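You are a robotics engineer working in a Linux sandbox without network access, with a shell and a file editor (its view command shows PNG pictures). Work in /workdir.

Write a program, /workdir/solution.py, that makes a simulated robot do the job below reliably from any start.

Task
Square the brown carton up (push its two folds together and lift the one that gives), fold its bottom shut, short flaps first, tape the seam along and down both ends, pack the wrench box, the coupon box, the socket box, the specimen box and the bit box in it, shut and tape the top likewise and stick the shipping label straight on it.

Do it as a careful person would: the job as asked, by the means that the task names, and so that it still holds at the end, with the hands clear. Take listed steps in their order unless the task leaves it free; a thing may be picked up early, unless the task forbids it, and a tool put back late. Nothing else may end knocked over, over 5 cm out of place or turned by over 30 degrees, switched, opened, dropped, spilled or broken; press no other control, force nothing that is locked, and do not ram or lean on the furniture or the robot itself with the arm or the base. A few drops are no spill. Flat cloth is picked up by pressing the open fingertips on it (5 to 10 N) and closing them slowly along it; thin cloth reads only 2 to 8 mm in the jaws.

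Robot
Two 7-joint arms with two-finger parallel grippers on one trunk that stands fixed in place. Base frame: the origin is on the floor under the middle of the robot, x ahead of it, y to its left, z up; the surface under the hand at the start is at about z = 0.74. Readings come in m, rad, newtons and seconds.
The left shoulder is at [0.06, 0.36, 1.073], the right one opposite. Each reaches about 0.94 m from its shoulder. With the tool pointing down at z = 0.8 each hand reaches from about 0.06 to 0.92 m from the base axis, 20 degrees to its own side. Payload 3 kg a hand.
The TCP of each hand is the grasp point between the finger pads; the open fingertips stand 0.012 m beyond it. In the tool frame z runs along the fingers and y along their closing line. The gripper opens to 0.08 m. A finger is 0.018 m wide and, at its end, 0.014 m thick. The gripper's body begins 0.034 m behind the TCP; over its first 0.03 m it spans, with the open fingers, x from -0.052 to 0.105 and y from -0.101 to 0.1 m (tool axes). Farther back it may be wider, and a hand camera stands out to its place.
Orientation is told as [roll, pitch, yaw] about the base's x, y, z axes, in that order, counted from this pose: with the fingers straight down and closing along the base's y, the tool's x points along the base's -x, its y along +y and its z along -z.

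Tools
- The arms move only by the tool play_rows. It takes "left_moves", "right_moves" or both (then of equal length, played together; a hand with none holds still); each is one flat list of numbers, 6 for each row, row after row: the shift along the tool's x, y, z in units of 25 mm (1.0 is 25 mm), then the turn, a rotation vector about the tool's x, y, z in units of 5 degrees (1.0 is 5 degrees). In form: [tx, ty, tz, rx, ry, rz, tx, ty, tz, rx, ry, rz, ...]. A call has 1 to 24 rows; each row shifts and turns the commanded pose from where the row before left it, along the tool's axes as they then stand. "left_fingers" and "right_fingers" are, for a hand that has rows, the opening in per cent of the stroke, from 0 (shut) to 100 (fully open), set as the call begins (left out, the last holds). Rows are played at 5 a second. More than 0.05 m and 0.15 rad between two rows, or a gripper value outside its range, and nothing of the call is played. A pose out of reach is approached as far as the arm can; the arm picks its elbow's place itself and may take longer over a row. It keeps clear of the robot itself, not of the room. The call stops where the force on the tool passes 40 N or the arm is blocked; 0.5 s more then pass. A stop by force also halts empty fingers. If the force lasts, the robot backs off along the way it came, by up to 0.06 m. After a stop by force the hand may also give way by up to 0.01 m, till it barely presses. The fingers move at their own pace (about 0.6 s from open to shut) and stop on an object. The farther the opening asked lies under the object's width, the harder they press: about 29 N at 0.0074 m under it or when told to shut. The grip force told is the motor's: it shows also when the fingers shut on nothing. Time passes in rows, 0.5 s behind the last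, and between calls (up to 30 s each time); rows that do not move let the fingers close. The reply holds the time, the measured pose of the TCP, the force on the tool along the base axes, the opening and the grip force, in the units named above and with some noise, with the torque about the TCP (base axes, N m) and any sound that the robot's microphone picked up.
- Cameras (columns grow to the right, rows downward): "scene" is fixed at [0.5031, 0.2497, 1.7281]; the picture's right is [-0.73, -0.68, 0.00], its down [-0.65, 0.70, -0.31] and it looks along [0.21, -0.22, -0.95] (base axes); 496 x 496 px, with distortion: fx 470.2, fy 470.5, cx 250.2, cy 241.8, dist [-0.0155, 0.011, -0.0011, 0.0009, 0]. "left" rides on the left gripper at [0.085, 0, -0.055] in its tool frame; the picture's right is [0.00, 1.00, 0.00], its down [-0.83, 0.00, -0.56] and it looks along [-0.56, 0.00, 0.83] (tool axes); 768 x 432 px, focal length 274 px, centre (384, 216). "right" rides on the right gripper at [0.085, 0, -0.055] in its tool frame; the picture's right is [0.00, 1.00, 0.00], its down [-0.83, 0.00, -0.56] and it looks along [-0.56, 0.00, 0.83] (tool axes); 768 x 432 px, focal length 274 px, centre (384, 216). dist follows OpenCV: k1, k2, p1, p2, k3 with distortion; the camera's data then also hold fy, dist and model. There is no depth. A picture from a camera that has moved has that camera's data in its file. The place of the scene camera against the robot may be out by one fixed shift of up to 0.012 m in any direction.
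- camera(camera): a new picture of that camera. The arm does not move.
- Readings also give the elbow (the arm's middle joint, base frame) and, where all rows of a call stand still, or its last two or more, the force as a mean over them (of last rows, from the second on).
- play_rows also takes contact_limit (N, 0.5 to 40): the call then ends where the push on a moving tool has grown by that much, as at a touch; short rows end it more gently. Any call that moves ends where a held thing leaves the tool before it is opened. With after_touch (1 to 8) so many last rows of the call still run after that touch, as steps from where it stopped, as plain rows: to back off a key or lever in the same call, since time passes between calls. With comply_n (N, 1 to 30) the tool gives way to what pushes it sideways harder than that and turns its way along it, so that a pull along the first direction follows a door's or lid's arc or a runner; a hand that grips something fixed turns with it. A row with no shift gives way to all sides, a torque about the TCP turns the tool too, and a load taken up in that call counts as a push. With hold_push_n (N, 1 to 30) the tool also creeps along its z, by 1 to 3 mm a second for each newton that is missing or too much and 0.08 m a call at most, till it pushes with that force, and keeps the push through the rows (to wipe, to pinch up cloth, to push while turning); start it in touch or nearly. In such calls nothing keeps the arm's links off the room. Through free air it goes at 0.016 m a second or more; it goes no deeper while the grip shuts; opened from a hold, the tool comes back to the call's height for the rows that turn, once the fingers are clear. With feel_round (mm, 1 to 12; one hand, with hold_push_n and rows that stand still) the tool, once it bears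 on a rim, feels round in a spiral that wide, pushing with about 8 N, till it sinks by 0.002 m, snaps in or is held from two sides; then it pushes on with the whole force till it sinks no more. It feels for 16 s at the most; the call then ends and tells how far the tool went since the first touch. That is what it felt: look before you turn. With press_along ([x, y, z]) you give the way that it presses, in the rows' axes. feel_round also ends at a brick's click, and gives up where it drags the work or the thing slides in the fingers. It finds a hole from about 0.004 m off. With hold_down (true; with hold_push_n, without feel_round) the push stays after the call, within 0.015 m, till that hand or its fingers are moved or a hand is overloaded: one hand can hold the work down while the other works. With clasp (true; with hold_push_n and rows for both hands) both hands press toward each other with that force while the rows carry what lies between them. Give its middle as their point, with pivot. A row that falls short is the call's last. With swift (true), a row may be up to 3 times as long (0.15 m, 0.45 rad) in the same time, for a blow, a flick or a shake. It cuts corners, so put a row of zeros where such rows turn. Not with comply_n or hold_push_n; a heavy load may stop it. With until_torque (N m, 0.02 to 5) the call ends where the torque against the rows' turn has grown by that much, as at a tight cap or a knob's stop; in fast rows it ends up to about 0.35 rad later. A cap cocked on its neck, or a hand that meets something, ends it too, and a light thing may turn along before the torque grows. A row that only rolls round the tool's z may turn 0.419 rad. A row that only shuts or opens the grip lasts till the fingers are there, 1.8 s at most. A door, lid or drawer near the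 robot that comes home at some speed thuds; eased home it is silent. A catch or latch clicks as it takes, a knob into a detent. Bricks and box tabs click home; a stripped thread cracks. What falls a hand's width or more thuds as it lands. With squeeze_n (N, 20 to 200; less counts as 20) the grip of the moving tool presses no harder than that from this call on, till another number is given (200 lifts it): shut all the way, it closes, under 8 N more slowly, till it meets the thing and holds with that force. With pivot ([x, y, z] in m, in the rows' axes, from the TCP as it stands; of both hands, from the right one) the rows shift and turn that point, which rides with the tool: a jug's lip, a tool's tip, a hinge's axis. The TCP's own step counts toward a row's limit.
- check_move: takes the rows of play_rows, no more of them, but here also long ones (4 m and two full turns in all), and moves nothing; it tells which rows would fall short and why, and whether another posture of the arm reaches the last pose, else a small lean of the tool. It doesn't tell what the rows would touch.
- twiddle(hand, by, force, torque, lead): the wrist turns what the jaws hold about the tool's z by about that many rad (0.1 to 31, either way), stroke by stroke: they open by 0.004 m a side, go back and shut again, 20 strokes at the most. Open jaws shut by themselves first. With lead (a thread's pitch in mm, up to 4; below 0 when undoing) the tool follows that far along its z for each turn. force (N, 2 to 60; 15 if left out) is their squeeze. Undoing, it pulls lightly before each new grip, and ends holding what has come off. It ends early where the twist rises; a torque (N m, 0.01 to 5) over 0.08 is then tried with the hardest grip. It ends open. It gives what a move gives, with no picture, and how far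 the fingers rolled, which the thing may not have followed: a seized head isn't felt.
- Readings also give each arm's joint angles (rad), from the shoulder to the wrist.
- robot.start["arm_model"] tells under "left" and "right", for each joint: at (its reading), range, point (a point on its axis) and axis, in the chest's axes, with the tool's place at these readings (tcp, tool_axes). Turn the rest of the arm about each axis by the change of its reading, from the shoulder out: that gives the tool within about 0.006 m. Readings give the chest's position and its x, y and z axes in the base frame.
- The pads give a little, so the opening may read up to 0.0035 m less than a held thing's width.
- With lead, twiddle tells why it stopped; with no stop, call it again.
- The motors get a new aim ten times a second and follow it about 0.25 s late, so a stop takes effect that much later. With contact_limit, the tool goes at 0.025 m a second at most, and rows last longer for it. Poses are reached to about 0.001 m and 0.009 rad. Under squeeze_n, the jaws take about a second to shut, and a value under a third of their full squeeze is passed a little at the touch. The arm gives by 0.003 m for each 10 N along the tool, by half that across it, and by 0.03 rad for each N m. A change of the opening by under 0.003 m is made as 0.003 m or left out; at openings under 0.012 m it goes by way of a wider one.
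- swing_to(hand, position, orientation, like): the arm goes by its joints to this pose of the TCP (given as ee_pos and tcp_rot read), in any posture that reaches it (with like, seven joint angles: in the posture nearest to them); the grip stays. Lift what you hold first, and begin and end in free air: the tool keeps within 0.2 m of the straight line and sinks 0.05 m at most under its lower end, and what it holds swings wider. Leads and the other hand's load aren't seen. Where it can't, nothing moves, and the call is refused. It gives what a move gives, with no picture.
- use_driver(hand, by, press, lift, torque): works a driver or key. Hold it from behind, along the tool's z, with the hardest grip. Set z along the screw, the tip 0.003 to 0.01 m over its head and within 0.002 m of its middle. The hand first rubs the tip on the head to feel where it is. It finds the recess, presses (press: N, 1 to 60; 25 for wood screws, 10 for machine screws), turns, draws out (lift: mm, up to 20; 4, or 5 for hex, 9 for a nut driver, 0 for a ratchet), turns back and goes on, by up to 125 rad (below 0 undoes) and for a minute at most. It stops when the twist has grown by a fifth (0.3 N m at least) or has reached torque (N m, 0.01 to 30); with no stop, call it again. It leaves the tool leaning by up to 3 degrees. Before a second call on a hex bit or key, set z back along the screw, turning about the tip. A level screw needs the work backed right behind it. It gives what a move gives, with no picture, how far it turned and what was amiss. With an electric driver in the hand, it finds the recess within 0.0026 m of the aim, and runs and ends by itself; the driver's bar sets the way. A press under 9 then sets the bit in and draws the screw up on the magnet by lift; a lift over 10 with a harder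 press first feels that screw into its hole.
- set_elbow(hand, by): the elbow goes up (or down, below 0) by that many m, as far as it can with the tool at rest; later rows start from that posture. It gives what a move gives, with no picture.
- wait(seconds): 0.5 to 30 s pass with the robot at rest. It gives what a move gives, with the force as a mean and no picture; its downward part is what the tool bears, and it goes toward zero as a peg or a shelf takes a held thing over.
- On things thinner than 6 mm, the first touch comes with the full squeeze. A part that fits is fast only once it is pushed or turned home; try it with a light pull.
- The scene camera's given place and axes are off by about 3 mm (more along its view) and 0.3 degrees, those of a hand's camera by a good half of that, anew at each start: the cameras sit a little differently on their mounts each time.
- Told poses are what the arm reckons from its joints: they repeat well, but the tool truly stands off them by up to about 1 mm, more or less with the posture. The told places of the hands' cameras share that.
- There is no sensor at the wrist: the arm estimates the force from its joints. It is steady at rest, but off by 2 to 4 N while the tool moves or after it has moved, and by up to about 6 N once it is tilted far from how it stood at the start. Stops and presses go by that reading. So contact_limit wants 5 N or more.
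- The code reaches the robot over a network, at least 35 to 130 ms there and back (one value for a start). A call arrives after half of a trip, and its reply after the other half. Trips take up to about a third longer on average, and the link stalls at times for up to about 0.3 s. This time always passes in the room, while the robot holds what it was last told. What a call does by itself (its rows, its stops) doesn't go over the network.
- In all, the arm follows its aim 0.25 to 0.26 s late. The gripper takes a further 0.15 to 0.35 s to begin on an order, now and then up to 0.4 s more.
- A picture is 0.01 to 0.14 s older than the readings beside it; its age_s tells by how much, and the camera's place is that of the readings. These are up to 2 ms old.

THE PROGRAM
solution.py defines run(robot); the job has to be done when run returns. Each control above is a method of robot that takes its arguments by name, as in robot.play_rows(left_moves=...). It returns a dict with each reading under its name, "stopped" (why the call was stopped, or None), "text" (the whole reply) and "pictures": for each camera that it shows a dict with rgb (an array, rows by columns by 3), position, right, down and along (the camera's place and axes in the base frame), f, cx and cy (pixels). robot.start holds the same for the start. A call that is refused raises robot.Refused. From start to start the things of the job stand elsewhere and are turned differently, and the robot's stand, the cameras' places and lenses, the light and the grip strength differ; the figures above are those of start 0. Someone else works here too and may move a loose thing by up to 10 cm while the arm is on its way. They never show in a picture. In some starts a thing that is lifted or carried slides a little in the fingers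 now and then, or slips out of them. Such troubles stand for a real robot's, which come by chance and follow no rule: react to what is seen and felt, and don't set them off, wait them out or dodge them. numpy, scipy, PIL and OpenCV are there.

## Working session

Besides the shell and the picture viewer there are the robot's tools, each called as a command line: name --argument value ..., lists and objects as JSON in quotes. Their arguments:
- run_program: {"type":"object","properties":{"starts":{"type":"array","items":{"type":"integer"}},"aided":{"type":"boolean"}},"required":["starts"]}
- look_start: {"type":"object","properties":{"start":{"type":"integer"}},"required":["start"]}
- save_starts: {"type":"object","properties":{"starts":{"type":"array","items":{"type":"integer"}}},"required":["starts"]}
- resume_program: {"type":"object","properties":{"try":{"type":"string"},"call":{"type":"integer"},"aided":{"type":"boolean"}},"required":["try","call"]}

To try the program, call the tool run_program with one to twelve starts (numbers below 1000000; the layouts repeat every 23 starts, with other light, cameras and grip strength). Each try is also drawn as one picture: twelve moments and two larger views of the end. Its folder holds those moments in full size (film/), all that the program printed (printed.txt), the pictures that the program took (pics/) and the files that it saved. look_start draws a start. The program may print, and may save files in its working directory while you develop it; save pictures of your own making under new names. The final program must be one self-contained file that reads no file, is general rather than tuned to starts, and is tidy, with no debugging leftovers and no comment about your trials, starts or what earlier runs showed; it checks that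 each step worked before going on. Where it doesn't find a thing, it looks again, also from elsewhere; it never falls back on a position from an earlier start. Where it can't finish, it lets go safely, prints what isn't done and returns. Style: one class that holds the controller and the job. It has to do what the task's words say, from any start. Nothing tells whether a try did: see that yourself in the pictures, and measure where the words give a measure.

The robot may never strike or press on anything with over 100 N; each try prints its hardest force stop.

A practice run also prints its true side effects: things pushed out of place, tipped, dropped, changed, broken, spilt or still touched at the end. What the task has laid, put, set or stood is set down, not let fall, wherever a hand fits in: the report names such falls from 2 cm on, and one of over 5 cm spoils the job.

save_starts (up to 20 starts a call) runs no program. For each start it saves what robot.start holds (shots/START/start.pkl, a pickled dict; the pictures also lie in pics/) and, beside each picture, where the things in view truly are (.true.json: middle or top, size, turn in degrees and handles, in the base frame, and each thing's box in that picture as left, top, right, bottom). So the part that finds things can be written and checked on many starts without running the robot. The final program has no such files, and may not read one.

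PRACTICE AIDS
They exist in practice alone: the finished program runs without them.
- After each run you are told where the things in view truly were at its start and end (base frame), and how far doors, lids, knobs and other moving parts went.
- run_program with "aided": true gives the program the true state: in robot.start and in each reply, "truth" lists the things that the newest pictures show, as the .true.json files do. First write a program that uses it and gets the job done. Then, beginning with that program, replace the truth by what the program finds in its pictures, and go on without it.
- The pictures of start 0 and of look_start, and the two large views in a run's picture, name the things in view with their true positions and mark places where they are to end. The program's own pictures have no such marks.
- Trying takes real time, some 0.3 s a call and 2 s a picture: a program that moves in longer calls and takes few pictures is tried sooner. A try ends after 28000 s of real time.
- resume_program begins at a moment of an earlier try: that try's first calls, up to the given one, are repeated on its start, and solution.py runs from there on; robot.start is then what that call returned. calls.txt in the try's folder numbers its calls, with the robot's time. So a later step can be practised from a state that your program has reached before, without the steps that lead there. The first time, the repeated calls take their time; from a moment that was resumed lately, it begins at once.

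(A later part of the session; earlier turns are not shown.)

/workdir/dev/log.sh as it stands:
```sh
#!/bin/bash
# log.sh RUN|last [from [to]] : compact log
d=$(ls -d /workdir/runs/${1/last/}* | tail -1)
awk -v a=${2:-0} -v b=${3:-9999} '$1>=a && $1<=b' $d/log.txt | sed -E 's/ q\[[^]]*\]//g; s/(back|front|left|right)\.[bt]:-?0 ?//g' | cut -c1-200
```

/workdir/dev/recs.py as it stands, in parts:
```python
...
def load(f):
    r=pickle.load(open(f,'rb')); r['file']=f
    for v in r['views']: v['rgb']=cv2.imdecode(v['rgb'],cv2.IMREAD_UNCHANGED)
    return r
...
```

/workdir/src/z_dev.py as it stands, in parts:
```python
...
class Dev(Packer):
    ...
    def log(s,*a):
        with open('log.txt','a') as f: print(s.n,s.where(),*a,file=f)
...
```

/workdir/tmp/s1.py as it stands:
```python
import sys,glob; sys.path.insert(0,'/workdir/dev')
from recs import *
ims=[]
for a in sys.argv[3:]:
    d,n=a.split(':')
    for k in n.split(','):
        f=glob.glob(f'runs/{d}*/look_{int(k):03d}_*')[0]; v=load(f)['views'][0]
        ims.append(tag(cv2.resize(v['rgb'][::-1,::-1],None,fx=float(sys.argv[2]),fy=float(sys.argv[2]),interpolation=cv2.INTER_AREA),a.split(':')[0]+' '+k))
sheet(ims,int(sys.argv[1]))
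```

```bash
cd /workdir && python3 - <<'E'
import re
for r in ('054_start26','054_start29'):
    print(r); last={}
    out=[]
    for l in open(f'runs/{r}/log.txt'):
        for h,e,F in re.findall(r' ([lr]) e\[([^\]]*)\] F\[([^\]]*)\]',l):
            e=[float(x) for x in e.split()]; F=[float(x) for x in F.split()]
            if h=='r' and max(map(abs,F))<=2: out.append((l.split()[0],l.split()[1].split(':')[0][:9],e))
    import numpy as np
    for i in range(0,len(out),6):
        c=out[i:i+6]; print(c[0][0],c[0][1],np.mean([x[2] for x in c],0).round(1),end=' | ')
    print()
E
```

```text
054_start26
1 survey [-0.5  0.  -0.2] | 15 raise_wal [-0.3 -0.2  0.6] | 24 raise_wal [-0.3  0.4  0.8] | 35 raise_wal [0.  0.2 1. ] | 51 raise_wal [0.3 0.2 1.2] | 64 work_cart [ 0.6 -0.1  1.1] | 77 carry_rou [0.6 0.1 0.6] | 83 turn_leng [ 0.2 -0.1  0.4] | 93 fold_bott [ 0.4 -0.5  0.2] | 106 fetch_gun [ 0.  -0.4  0.3] | 125 roll_tape [-0.8 -0.1  0.9] | 144 is_taped [-0.7 -0.2  0.6] | 156 work_cart [-0.6  0.2  0.4] | 250 shut_top [-1.5  0.3  0.3] | 272 shut_top [-1.7  0.2 -0.2] | 281 fetch_gun [-1.2 -0.1 -0.8] | 298 roll_tape [-1.6  0.2  2.7] | 309 put_gun_b [-2.6  0.6 -0.5] | 319 hold_shut [-2.   0.9 -0.6] | 336 fetch_gun [-2.2  0.2  0.6] | 360 put_gun_b [-3.8  0.7 -0.5] | 371 take_labe [-4.   0.9 -1.5] | 380 lay_label [-5.1  0.5  0.2] | 391 stick_lab [-3.9 -0.1  0.1] | 
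054_start29
1 survey [-0.2  0.2 -0. ] | 15 raise_wal [-0.6  0.2  0.6] | 29 work_cart [-0.5  0.1  0.9] | 51 work_cart [-0.8  0.2  0.8] | 59 carry_rou [-1.2  0.1  0.5] | 69 fold_bott [-1.  -0.3  0.5] | 83 fetch_gun [-1.  -0.6  0.6] | 112 put_gun_b [-2.1 -1.   1. ] | 122 flip [-2.1 -0.7  0.5] | 140 splay_lon [-2.4 -1.2  0.5] | 249 shut_top [-2.9 -1.1  0.4] | 285 put_gun_b [-4.4 -0.7  0.5] | 295 is_taped [-4.  -0.7 -0.8] | 306 lay_label [-4.4 -0.2  0.2] | 314 withdraw [122.6  -9.3 -47. ] | 
```

```bash
cd /workdir && cat tmp/t1.py; ls runs/054_start26 | grep is_taped; python3 tmp/t1.py 054_start26; dev/log.sh 054_start26 283 306 | cut -c1-170
```

```text
import sys,glob; sys.path.insert(0,'/workdir/dev')
from recs import *
from solution import *
ims=[]
for d in sorted(sum([glob.glob('runs/'+a+'*') for a in sys.argv[1:]],[])):
    fs=sorted(glob.glob(d+'/look*is_taped*.pkl'))
    for k in range(0,len(fs)-3,4):
        rs=[load(f) for f in fs[k:k+4]]; vs=[views(r)[0] for r in rs]; C=rs[3]['carton']; face=BOTTOM_FACE if vs[0]['eye'][2]>1.08 else TOP_FACE
        def tint(v,fr,ys):
            c=sample(v,v['colours'],patch(fr,(-0.006,0.006),ys,0))
            return np.median(c@(0,1,-1)) if len(c) else np.nan
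        o=[]
        for x in (-0.09,-0.045,0,0.045,0.09):
            fr=C@shift(x,0,face)
            o.append([tint(vs[0],fr,(0.002,0.012))-tint(vs[0],fr,(0.04,0.06)),tint(vs[1],fr,(-0.012,-0.002))-tint(vs[1],fr,(-0.06,-0.04))])
        print(fs[k][5:25],np.round(np.array(o).T,2).tolist())
        for v,yaw in ((vs[2],180),(vs[3],0)):
            o=[]
            for z in (0.015,0.025,0.035,0.045,0.055,0.065):
                fr=C@turn(Z,yaw)@shift(OUTER_L,0,face-z)@turn(Y,90)
                o.append(tint(v,fr,(-0.012,-0.002))-tint(v,fr,(-0.06,-0.04)))
            print('  end',yaw,np.round(o,2).tolist())
        ims+=[cv2.resize(v['rgb'][::-1,::-1][:330,200:600],None,fx=0.85,fy=0.85) for v in vs]
if ims: sheet(ims,4)
look_139_is_taped.pkl
look_140_is_taped.pkl
look_142_is_taped.pkl
look_143_is_taped.pkl
look_313_is_taped.pkl
look_314_is_taped.pkl
look_316_is_taped.pkl
look_317_is_taped.pkl
look_364_is_taped.pkl
look_365_is_taped.pkl
look_367_is_taped.pkl
look_368_is_taped.pkl
054_start26/look_139 [[0.42, 0.41, 0.43, 0.39, 0.42], [0.61, 0.59, 0.54, 0.49, 0.46]]
  end 180 [0.49, 0.46, 0.44, 0.44, 0.45, 0.2]
  end 0 [0.32, 0.34, 0.36, 0.37, 0.26, 0.02]
054_start26/look_313 [[0.41, 0.39, 0.46, 0.4, 0.45], [0.61, 0.59, 0.55, 0.53, 0.47]]
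  end 180 [0.02, -0.0, 0.02, 0.39, 0.51, 0.5]
  end 0 [0.4, 0.37, 0.37, 0.35, 0.34, 0.33]
054_start26/look_364 [[0.42, 0.4, 0.45, 0.41, 0.43], [0.61, 0.6, 0.56, 0.55, 0.48]]
  end 180 [0.49, 0.46, 0.47, 0.44, 0.44, 0.48]
  end 0 [0.42, 0.38, 0.35, 0.34, 0.33, 0.32]
283 fetch_gun:889 look right
284 fetch_gun:890 645s r e[-2.2 0.9 -1.1] F[-1 -1 -4] g21.9
285 fetch_gun:891 650s r e[-0.1 -0.9 -0.5] F[0 -1 -1] g21.9
286 fetch_gun:891 652s r e[-0.7 -0.0 -0.8] F[0 -2 -2] g21.9
287 fetch_gun:895 look right
288 roll_tape:958 655s r e[-1.4 0.1 -0.9] F[1 1 -1] g21.9
289 roll_tape:959 657s r e[0.5 -0.5 0.5] F[8 0 -1] g22.4 heard: rip
290 roll_tape:960 661s r e[-0.5 -0.1 -0.7] F[1 -0 -2] g21.9 heard: rip, snap, rip, rip
291 roll_tape:962 662s r e[-0.1 0.1 4.7] F[2 -1 9] g21.9 heard: rip
292 roll_tape:968 665s r e[-0.6 -0.6 2.2] F[2 0 6] g21.9 heard: rip, rip
293 roll_tape:971 666s l e[2.9 -0.6 -0.1] F[-0 -0 -1] g59.7
294 roll_tape:972 669s l e[3.2 -1.0 -0.4] F[-1 -1 -1] g59.7
295 roll_tape:973 671s l e[2.9 -0.4 -0.5] F[-0 -1 -1] g79.7
296 roll_tape:974 672s l e[3.0 -1.2 2.9] F[-1 -2 6] g79.7
297 roll_tape:976 678s r e[-0.8 0.1 4.0] F[4 1 7] g21.9 heard: rip, rip, rip, rip
298 roll_tape:976 683s r e[-0.8 0.4 2.8] F[0 -1 -1] g21.9 heard: rip, rip, rip
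299 roll_tape:977 689s r e[-1.6 0.3 3.1] F[2 -1 -2] g21.9
300 roll_tape:977 692s r e[-2.4 0.7 3.3] F[-1 -0 -1] g21.9
301 roll_tape:979 695s r e[-3.6 0.3 2.7] F[-2 -0 0] g21.9
302 roll_tape:980 700s r e[-1.5 0.1 3.8] F[1 -0 -2] g21.9 heard: snap
303 tape_seam:998 701s l e[2.6 -1.6 -0.7] F[2 -1 -1] g79.7
304 tape_seam:999 702s l e[3.1 -1.3 -1.3] F[-0 -0 -3] g79.7
305 put_gun_back:907 703s r e[-1.5 -0.2 2.7] F[0 -0 -3] g21.9
306 put_gun_back:908 706s r e[-0.0 -0.4 0.3] F[-0 0 -2] g21.9
```

```bash
cd /workdir && dev/log.sh 054_start26 338 354 | cut -c1-130; dev/log.sh 054_start26 113 129 | grep -v " l e" | cut -c1-130; for r in 054_start5 054_start29 054_start24 054_start23; do echo $r; grep -E "roll_tape:9(7[6-9]|80)" runs/$r/log.txt | sed -E 's/ q\[[^]]*\]//g' | cut -c1-130; done; grep -E "tape_seam:989 carton" runs/054_start26/log.txt | cut -c1-120
```

```text
338 fetch_gun:895 look right
339 roll_tape:958 772s r e[-2.9 0.5 -1.9] F[1 -1 -0] g21.9
340 roll_tape:959 774s r e[-1.5 0.8 0.1] F[8 -0 -2] g22.1 heard: rip
341 roll_tape:960 778s r e[-2.0 0.5 -0.9] F[2 -0 -2] g21.9 heard: rip, snap, rip, rip, rip
342 roll_tape:962 780s r e[-1.5 0.5 5.5] F[3 -1 10] g21.9
343 roll_tape:968 782s r e[-1.8 0.4 2.1] F[3 0 6] g21.9 heard: rip, rip
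344 roll_tape:971 783s l e[3.6 -1.7 -0.2] F[-0 0 -1] g49.7
345 roll_tape:972 785s l e[3.0 -1.4 -0.2] F[-0 -1 -2] g49.7
346 roll_tape:973 789s l e[3.6 -0.5 -0.1] F[0 -1 -2] g79.7
347 roll_tape:974 790s l e[3.5 -0.4 2.9] F[-1 1 4] g79.7
348 roll_tape:976 795s r e[-2.1 0.0 4.1] F[1 -0 8] g21.9 heard: rip, rip, rip, rip
349 roll_tape:976 801s r e[-2.6 0.3 4.0] F[3 -0 3] g21.9 heard: rip, rip, rip
350 roll_tape:977 806s r e[-2.9 -0.1 4.1] F[2 -1 -1] g21.9
351 roll_tape:977 810s r e[-5.4 0.4 4.0] F[-4 -2 -0] g21.9 heard: rip
352 roll_tape:979 812s r e[-6.8 0.2 3.7] F[-3 -1 -0] g21.9 heard: rip, snap, rip
353 roll_tape:980 817s r e[-2.8 -0.7 3.8] F[0 -1 -3] g21.9 heard: snap
354 tape_seam:998 818s l e[3.5 -0.7 -0.3] F[0 -0 -2] g79.7
113 fetch_gun:895 look right
114 roll_tape:958 269s r e[-0.2 -0.4 0.2] F[0 0 -2] g21.9
115 roll_tape:959 270s r e[1.7 -1.3 0.7] F[9 0 -2] g21.9
116 roll_tape:960 274s r e[0.6 -0.4 0.1] F[1 0 -1] g21.9 heard: rip, rip
117 roll_tape:962 276s r e[0.4 -0.3 3.9] F[2 0 7] g21.9
118 roll_tape:968 279s r e[0.3 0.2 2.8] F[4 0 4] g21.9 heard: rip, rip
123 roll_tape:976 290s r e[1.1 -0.5 4.0] F[4 0 9] g21.9 heard: rip, rip, rip, rip
124 roll_tape:976 296s r e[0.4 -0.7 2.8] F[3 -0 3] g21.9 heard: rip, rip, rip
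125 roll_tape:977 301s r e[0.1 -0.0 2.7] F[2 -0 -0] g21.9
126 roll_tape:977 305s r e[-1.6 -0.1 2.3] F[-3 2 -0] g21.9 heard: rip
127 roll_tape:979 308s r e[-2.6 0.8 2.5] F[-4 -1 -0] g21.9 heard: rip
128 roll_tape:980 312s r e[0.3 0.1 3.2] F[1 -1 -3] g21.9 heard: snap
054_start5
100 roll_tape:976 242s r e[1.1 -0.6 3.8] F[1 -4 4] g21.8 heard: rip, rip, rip, rip
101 roll_tape:976 247s r e[0.9 0.3 1.8] F[2 -2 4] g21.8 heard: rip, rip, rip
102 roll_tape:977 253s r e[0.4 0.2 1.2] F[-2 -3 -5] g21.8
103 roll_tape:977 256s r e[-1.7 1.0 1.0] F[-6 -3 -4] g21.8 heard: rip
104 roll_tape:979 259s r e[-2.0 1.1 1.0] F[-5 -3 -5] g21.8 heard: rip
105 roll_tape:980 264s r e[0.2 0.1 1.2] F[0 -3 -3] g21.8 heard: snap
288 roll_tape:976 664s r e[1.7 0.4 3.2] F[1 -2 6] g21.8 heard: rip, rip, rip
289 roll_tape:976 669s r e[1.7 1.2 2.2] F[-0 -3 3] g21.8 heard: rip, rip, rip, rip
290 roll_tape:977 675s r e[1.0 1.8 1.5] F[1 -4 -4] g21.8
291 roll_tape:977 678s r e[-1.3 1.9 1.3] F[-6 -4 -3] g21.8 heard: rip
292 roll_tape:979 681s r e[-1.8 2.1 1.5] F[-6 -4 -4] g21.8 heard: rip, snap, rip
293 roll_tape:980 686s r e[0.9 1.5 1.8] F[-0 -3 -3] g21.8 heard: snap
054_start29
100 roll_tape:976 238s r e[-0.5 -0.5 4.3] F[1 -2 9] g21.9 heard: rip, rip, rip, rip
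101 roll_tape:976 244s r e[-1.1 -0.5 2.9] F[-1 -2 8] g21.9 heard: rip, rip, rip
102 roll_tape:977 249s r e[-0.8 -0.8 1.2] F[-1 -3 -1] g21.9
103 roll_tape:977 253s r e[-2.3 -0.4 1.5] F[-7 -3 0] g21.9 heard: rip
104 roll_tape:979 255s r e[-3.3 -0.4 1.5] F[-7 -3 0] g21.9 heard: rip
105 roll_tape:980 260s r e[-0.9 -1.3 2.1] F[-4 -1 -0] g21.9 heard: snap
274 roll_tape:976 630s r e[-2.6 -0.3 3.3] F[-1 -4 9] g21.9 heard: rip, rip, rip, rip
275 roll_tape:976 635s r e[-2.2 -1.1 2.1] F[-1 -4 6] g21.9 heard: rip, rip, rip
276 roll_tape:977 641s r e[-4.0 -0.8 0.9] F[-1 -4 1] g21.9
277 roll_tape:977 644s r e[-5.9 -1.1 0.6] F[-6 -4 0] g21.9 heard: rip
278 roll_tape:979 647s r e[-6.8 -0.8 0.5] F[-6 -4 1] g21.9 heard: rip, snap, rip
279 roll_tape:980 652s r e[-3.5 -0.6 1.4] F[-1 -4 -1] g21.9 heard: snap
054_start24
100 roll_tape:976 234s r e[-1.2 0.3 3.8] F[0 -1 8] g21.8 heard: rip, rip, rip, rip
101 roll_tape:976 239s r e[-1.4 -0.5 1.8] F[-1 -2 3] g21.8 heard: rip, rip, rip
102 roll_tape:977 244s r e[-2.3 -0.0 0.9] F[-2 0 -1] g21.8
103 roll_tape:977 248s r e[-3.7 0.2 -0.5] F[-7 1 0] g21.8 heard: rip
104 roll_tape:979 250s r e[-4.4 0.5 -0.2] F[-5 -1 -0] g21.8 heard: rip
105 roll_tape:980 255s r e[-1.9 0.2 0.3] F[-2 2 -4] g21.8 heard: snap
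054_start23
100 roll_tape:976 242s r e[-1.4 -1.2 4.3] F[5 -4 6] g21.8 heard: rip, rip, rip, rip
101 roll_tape:976 247s r e[-2.5 -1.1 2.2] F[3 -2 4] g21.8 heard: rip, rip, rip
102 roll_tape:977 253s r e[-2.9 -1.2 0.6] F[3 -2 -5] g21.8
103 roll_tape:977 256s r e[-2.9 -1.4 0.7] F[-0 -2 -5] g21.8 heard: rip
104 roll_tape:979 259s r e[-4.0 -1.4 0.4] F[0 -1 -4] g21.8 heard: rip
105 roll_tape:980 264s r e[-2.5 -1.6 1.0] F[4 -2 -5] g21.8 heard: snap
102 tape_seam:989 carton ok [17] [0.676 -0.066] -3.3 moved [-2 -2] err [0.9 0.4] -1.2d back.b:89 back.t:1 back.w:92 fron
276 tape_seam:989 carton ok [17] [0.669 -0.064] 1.8 moved [-1 0] err [-1.4 0.4] -0.8d back.t:88 back.w:92 front.b:90 fro
324 tape_seam:989 carton NOT FOUND [16] [16] back.t:90 back.w:92 front.b:90 front.t:90 left.b:90 left.t:90 left.w:88 rig
327 tape_seam:989 carton ok [17] [0.675 -0.066] 0.9 moved [5 -3] err [4.1 -1.6] -1.7d back.t:90 back.w:92 front.b:90 fro
```

```bash
cd /workdir && python3 tmp/s1.py 2 0.95 054_start26:313,314,316,367
```

```text
(no output)
```

View /workdir/tmp/m.png

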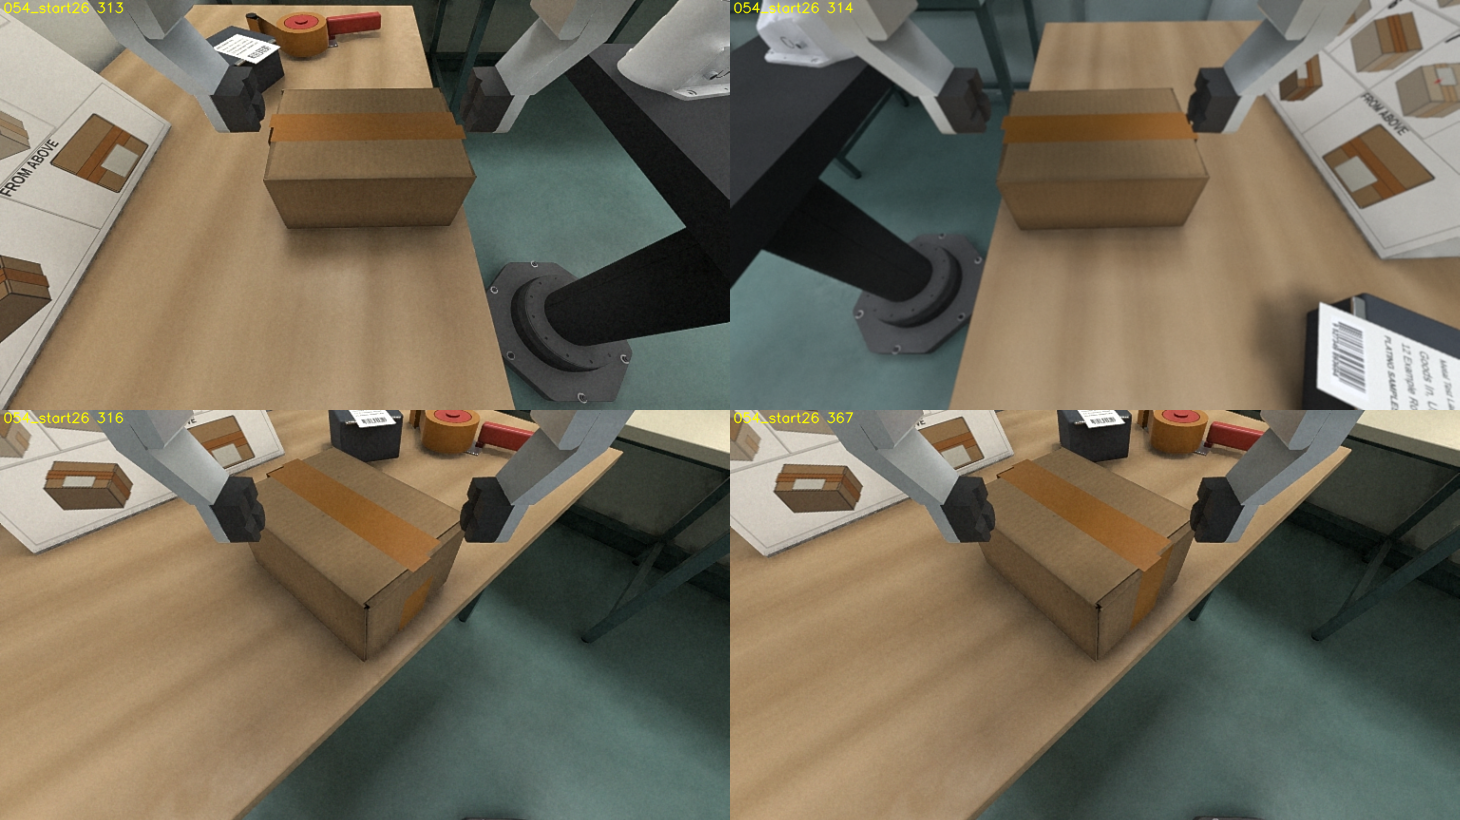

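```bash
cd /workdir && grep -E " bit (ok|NOT)" runs/054_start24/log.txt | cut -c1-150 | uniq -f2; dev/log.sh 054_start24 198 213 | grep -v -E "(wrench|coupon|socket|specimen)" | cut -c1-150; python3 tmp/s1.py 2 0.9 054_start24:201,211; cat > tmp/lay.py <<'E'
import json,glob,numpy as np
for s in range(10):
    T={}
    for f in glob.glob(f'shots/{s}/pics/*.true.json'):
        d=json.load(open(f)); d=d if isinstance(d,list) else d.get('things',d)
        for t in d: T[t['name']]=t
    print(s,' '.join(f"{n[:3]}({T[n+' box']['centre'][0]:.2f},{T[n+' box']['centre'][1]:.2f},{T[n+' box']['yaw']:.0f})r{np.hypot(T[n+' box']['centre'][0]-.06,T[n+' box']['centre'][1]-.36):.2f}" for n in ('wrench','coupon','socket','specimen','bit') if n+' box' in T), *[f"{n[:3]}({T[n]['centre'][0]:.2f},{T[n]['centre'][1]:.2f},{T[n]['yaw']:.0f})" for n in ('red tape gun','shipping label','brown carton') if n in T])
E
python3 tmp/lay.py
```

```text
3 survey:620 bit ok [29 57] [29 57] [0.883 0.156] 74.9 err [-1.0 2.0] 4.9d 
161 hover:1068 bit ok [32 49] [32 49] [0.882 0.155] 71.0 moved [-1 -1] err [-1.5 1.0] 1.0d 
201 hover:1068 bit ok [29 43] [29 43] [0.885 0.155] 71.0 moved [3 0] err [1.5 1.0] 1.0d 
212 tapped:1408 bit ok [9 0] [27 54] [27 55] [0.917 0.079] 72.6 moved [32 -76] err [-1.0 2.0] 1.6d 
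217 tapped:1408 bit ok [29 53] [29 53] [0.916 0.080] 71.8 moved [-1 1] err [-1.5 2.5] 0.8d 
222 tapped:1408 bit ok [28 54] [28 54] [0.916 0.079] 71.8 moved [-0 -1] err [-2.0 2.0] 0.8d 
227 tapped:1408 bit ok [26 54] [28 53] [0.916 0.079] 71.8 moved [0 -1] err [-1.5 1.5] 0.8d 
232 tapped:1408 bit ok [28 54] [28 54] [0.915 0.080] 71.8 moved [-1 1] err [-2.5 2.5] 0.8d 
198 leave_carton:1125 448s l e[0.3 -0.8 -0.1] F[0 1 1] g48.6
199 leave_carton:1126 451s l e[0.8 -0.5 -0.4] F[-1 1 -1] g48.6
200 hover:1066 454s l e[0.4 -1.1 -0.6] F[0 1 -2] g80.1
201 hover:1068 look left
201 hover:1068 bit ok [29 43] [29 43] [0.885 0.155] 71.0 moved [3 0] err [1.5 1.0] 1.0d 
202 grip_box:1071 456s l e[0.2 -1.0 -1.3] F[-0 2 -0] g80.1
203 grip_box:1073 459s l e[0.4 -1.5 -0.4] F[2 1 1] g80.1
204 grip_box:1074 461s l e[0.4 -1.6 -0.4] F[2 1 1] g0.0
205 withdraw:465 463s l e[0.4 -1.5 -0.4] F[2 1 1] g15.1
206 withdraw:466 464s l e[0.4 -0.2 -1.7] F[1 2 0] g15.1
207 withdraw:467 466s l e[0.5 -1.0 -0.3] F[1 1 0] g15.1
208 leave_carton:1124 466s l e[0.6 -1.1 -0.8] F[2 -0 -1] g15.1
209 leave_carton:1125 467s l e[0.5 -1.2 -0.7] F[2 -0 -0] g15.1
210 leave_carton:1126 470s l e[1.0 0.2 -0.4] F[0 -0 0] g15.1
211 pack:1163 473s l e[1.0 -0.3 -0.7] F[0 -1 1] g79.8
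212 tapped:1408 look left
212 tapped:1408 bit ok [9 0] [27 54] [27 55] [0.917 0.079] 72.6 moved [32 -76] err [-1.0 2.0] 1.6d 
213 leave_carton:1124 475s l e[1.1 -0.4 -0.8] F[0 -1 1] g79.8
0 wre(0.76,0.34,-6)r0.70 cou(0.70,0.17,-103)r0.67 soc(0.62,0.21,-81)r0.58 spe(0.77,0.22,-82)r0.72 bit(0.86,0.15,-96)r0.82 red(0.74,-0.42,26) shi(0.94,-0.35,-96) bro(0.68,-0.01,-91)
1 wre(0.69,0.31,-6)r0.63 cou(0.71,0.17,-84)r0.67 soc(0.60,0.19,-60)r0.57 spe(0.80,0.22,-93)r0.75 bit(0.88,0.15,-110)r0.85 shi(0.90,-0.28,-98) bro(0.74,-0.02,-96)
2 wre(0.79,0.32,-2)r0.73 cou(0.71,0.20,-85)r0.67 soc(0.60,0.17,-106)r0.58 spe(0.78,0.20,-104)r0.74 bit(0.90,0.22,-78)r0.85 shi(0.86,-0.31,-90) bro(0.68,-0.02,-89)
3 wre(0.76,0.27,1)r0.70 cou(0.71,0.17,-77)r0.68 soc(0.64,0.18,-87)r0.61 spe(0.79,0.18,-90)r0.75 bit(0.89,0.15,-86)r0.86 shi(0.88,-0.30,-117) bro(0.66,0.00,-89)
4 wre(0.71,0.32,29)r0.65 cou(0.70,0.16,-99)r0.67 soc(0.60,0.17,-92)r0.57 spe(0.79,0.17,-96)r0.75 bit(0.87,0.17,-54)r0.83 shi(0.96,-0.34,-86) bro(0.72,-0.03,-96)
5 wre(0.82,0.31,-19)r0.77 cou(0.71,0.18,-81)r0.67 soc(0.62,0.25,-85)r0.57 spe(0.77,0.21,-93)r0.73 bit(0.86,0.20,-105)r0.82 shi(0.91,-0.29,-90) bro(0.70,-0.01,-102)
6 wre(0.79,0.30,28)r0.74 cou(0.71,0.16,-81)r0.68 soc(0.63,0.23,-97)r0.59 spe(0.78,0.18,-72)r0.74 bit(0.89,0.12,-72)r0.86 shi(0.94,-0.33,-94) bro(0.72,-0.01,-112)
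7 wre(0.80,0.32,-22)r0.74 cou(0.72,0.20,-77)r0.68 soc(0.61,0.26,-108)r0.56 spe(0.80,0.17,-85)r0.76 bit(0.90,0.13,-84)r0.87 shi(0.87,-0.32,-102) bro(0.69,-0.05,-65)
8 wre(0.78,0.33,4)r0.72 cou(0.72,0.21,-85)r0.68 soc(0.62,0.27,-79)r0.57 spe(0.82,0.22,-81)r0.77 bit(0.88,0.13,-111)r0.85 shi(0.84,-0.34,-85) bro(0.75,-0.01,-92)
9 wre(0.76,0.29,1)r0.70 cou(0.71,0.20,-92)r0.67 soc(0.62,0.20,-87)r0.59 spe(0.79,0.20,-86)r0.75 bit(0.87,0.20,-93)r0.83 shi(0.89,-0.34,-90) bro(0.72,-0.01,-90)Traceback (most recent call last):
  File "/workdir/tmp/s1.py", line 7, in <module>
    f=glob.glob(f'runs/{d}*/look_{int(k):03d}_*')[0]; v=load(f)['views'][0]
      ~~~~~~~~~~~~~~~~~~~~~~~~~~~~~~~~~~~~~~~~~~~^^^
IndexError: list index out of range
```

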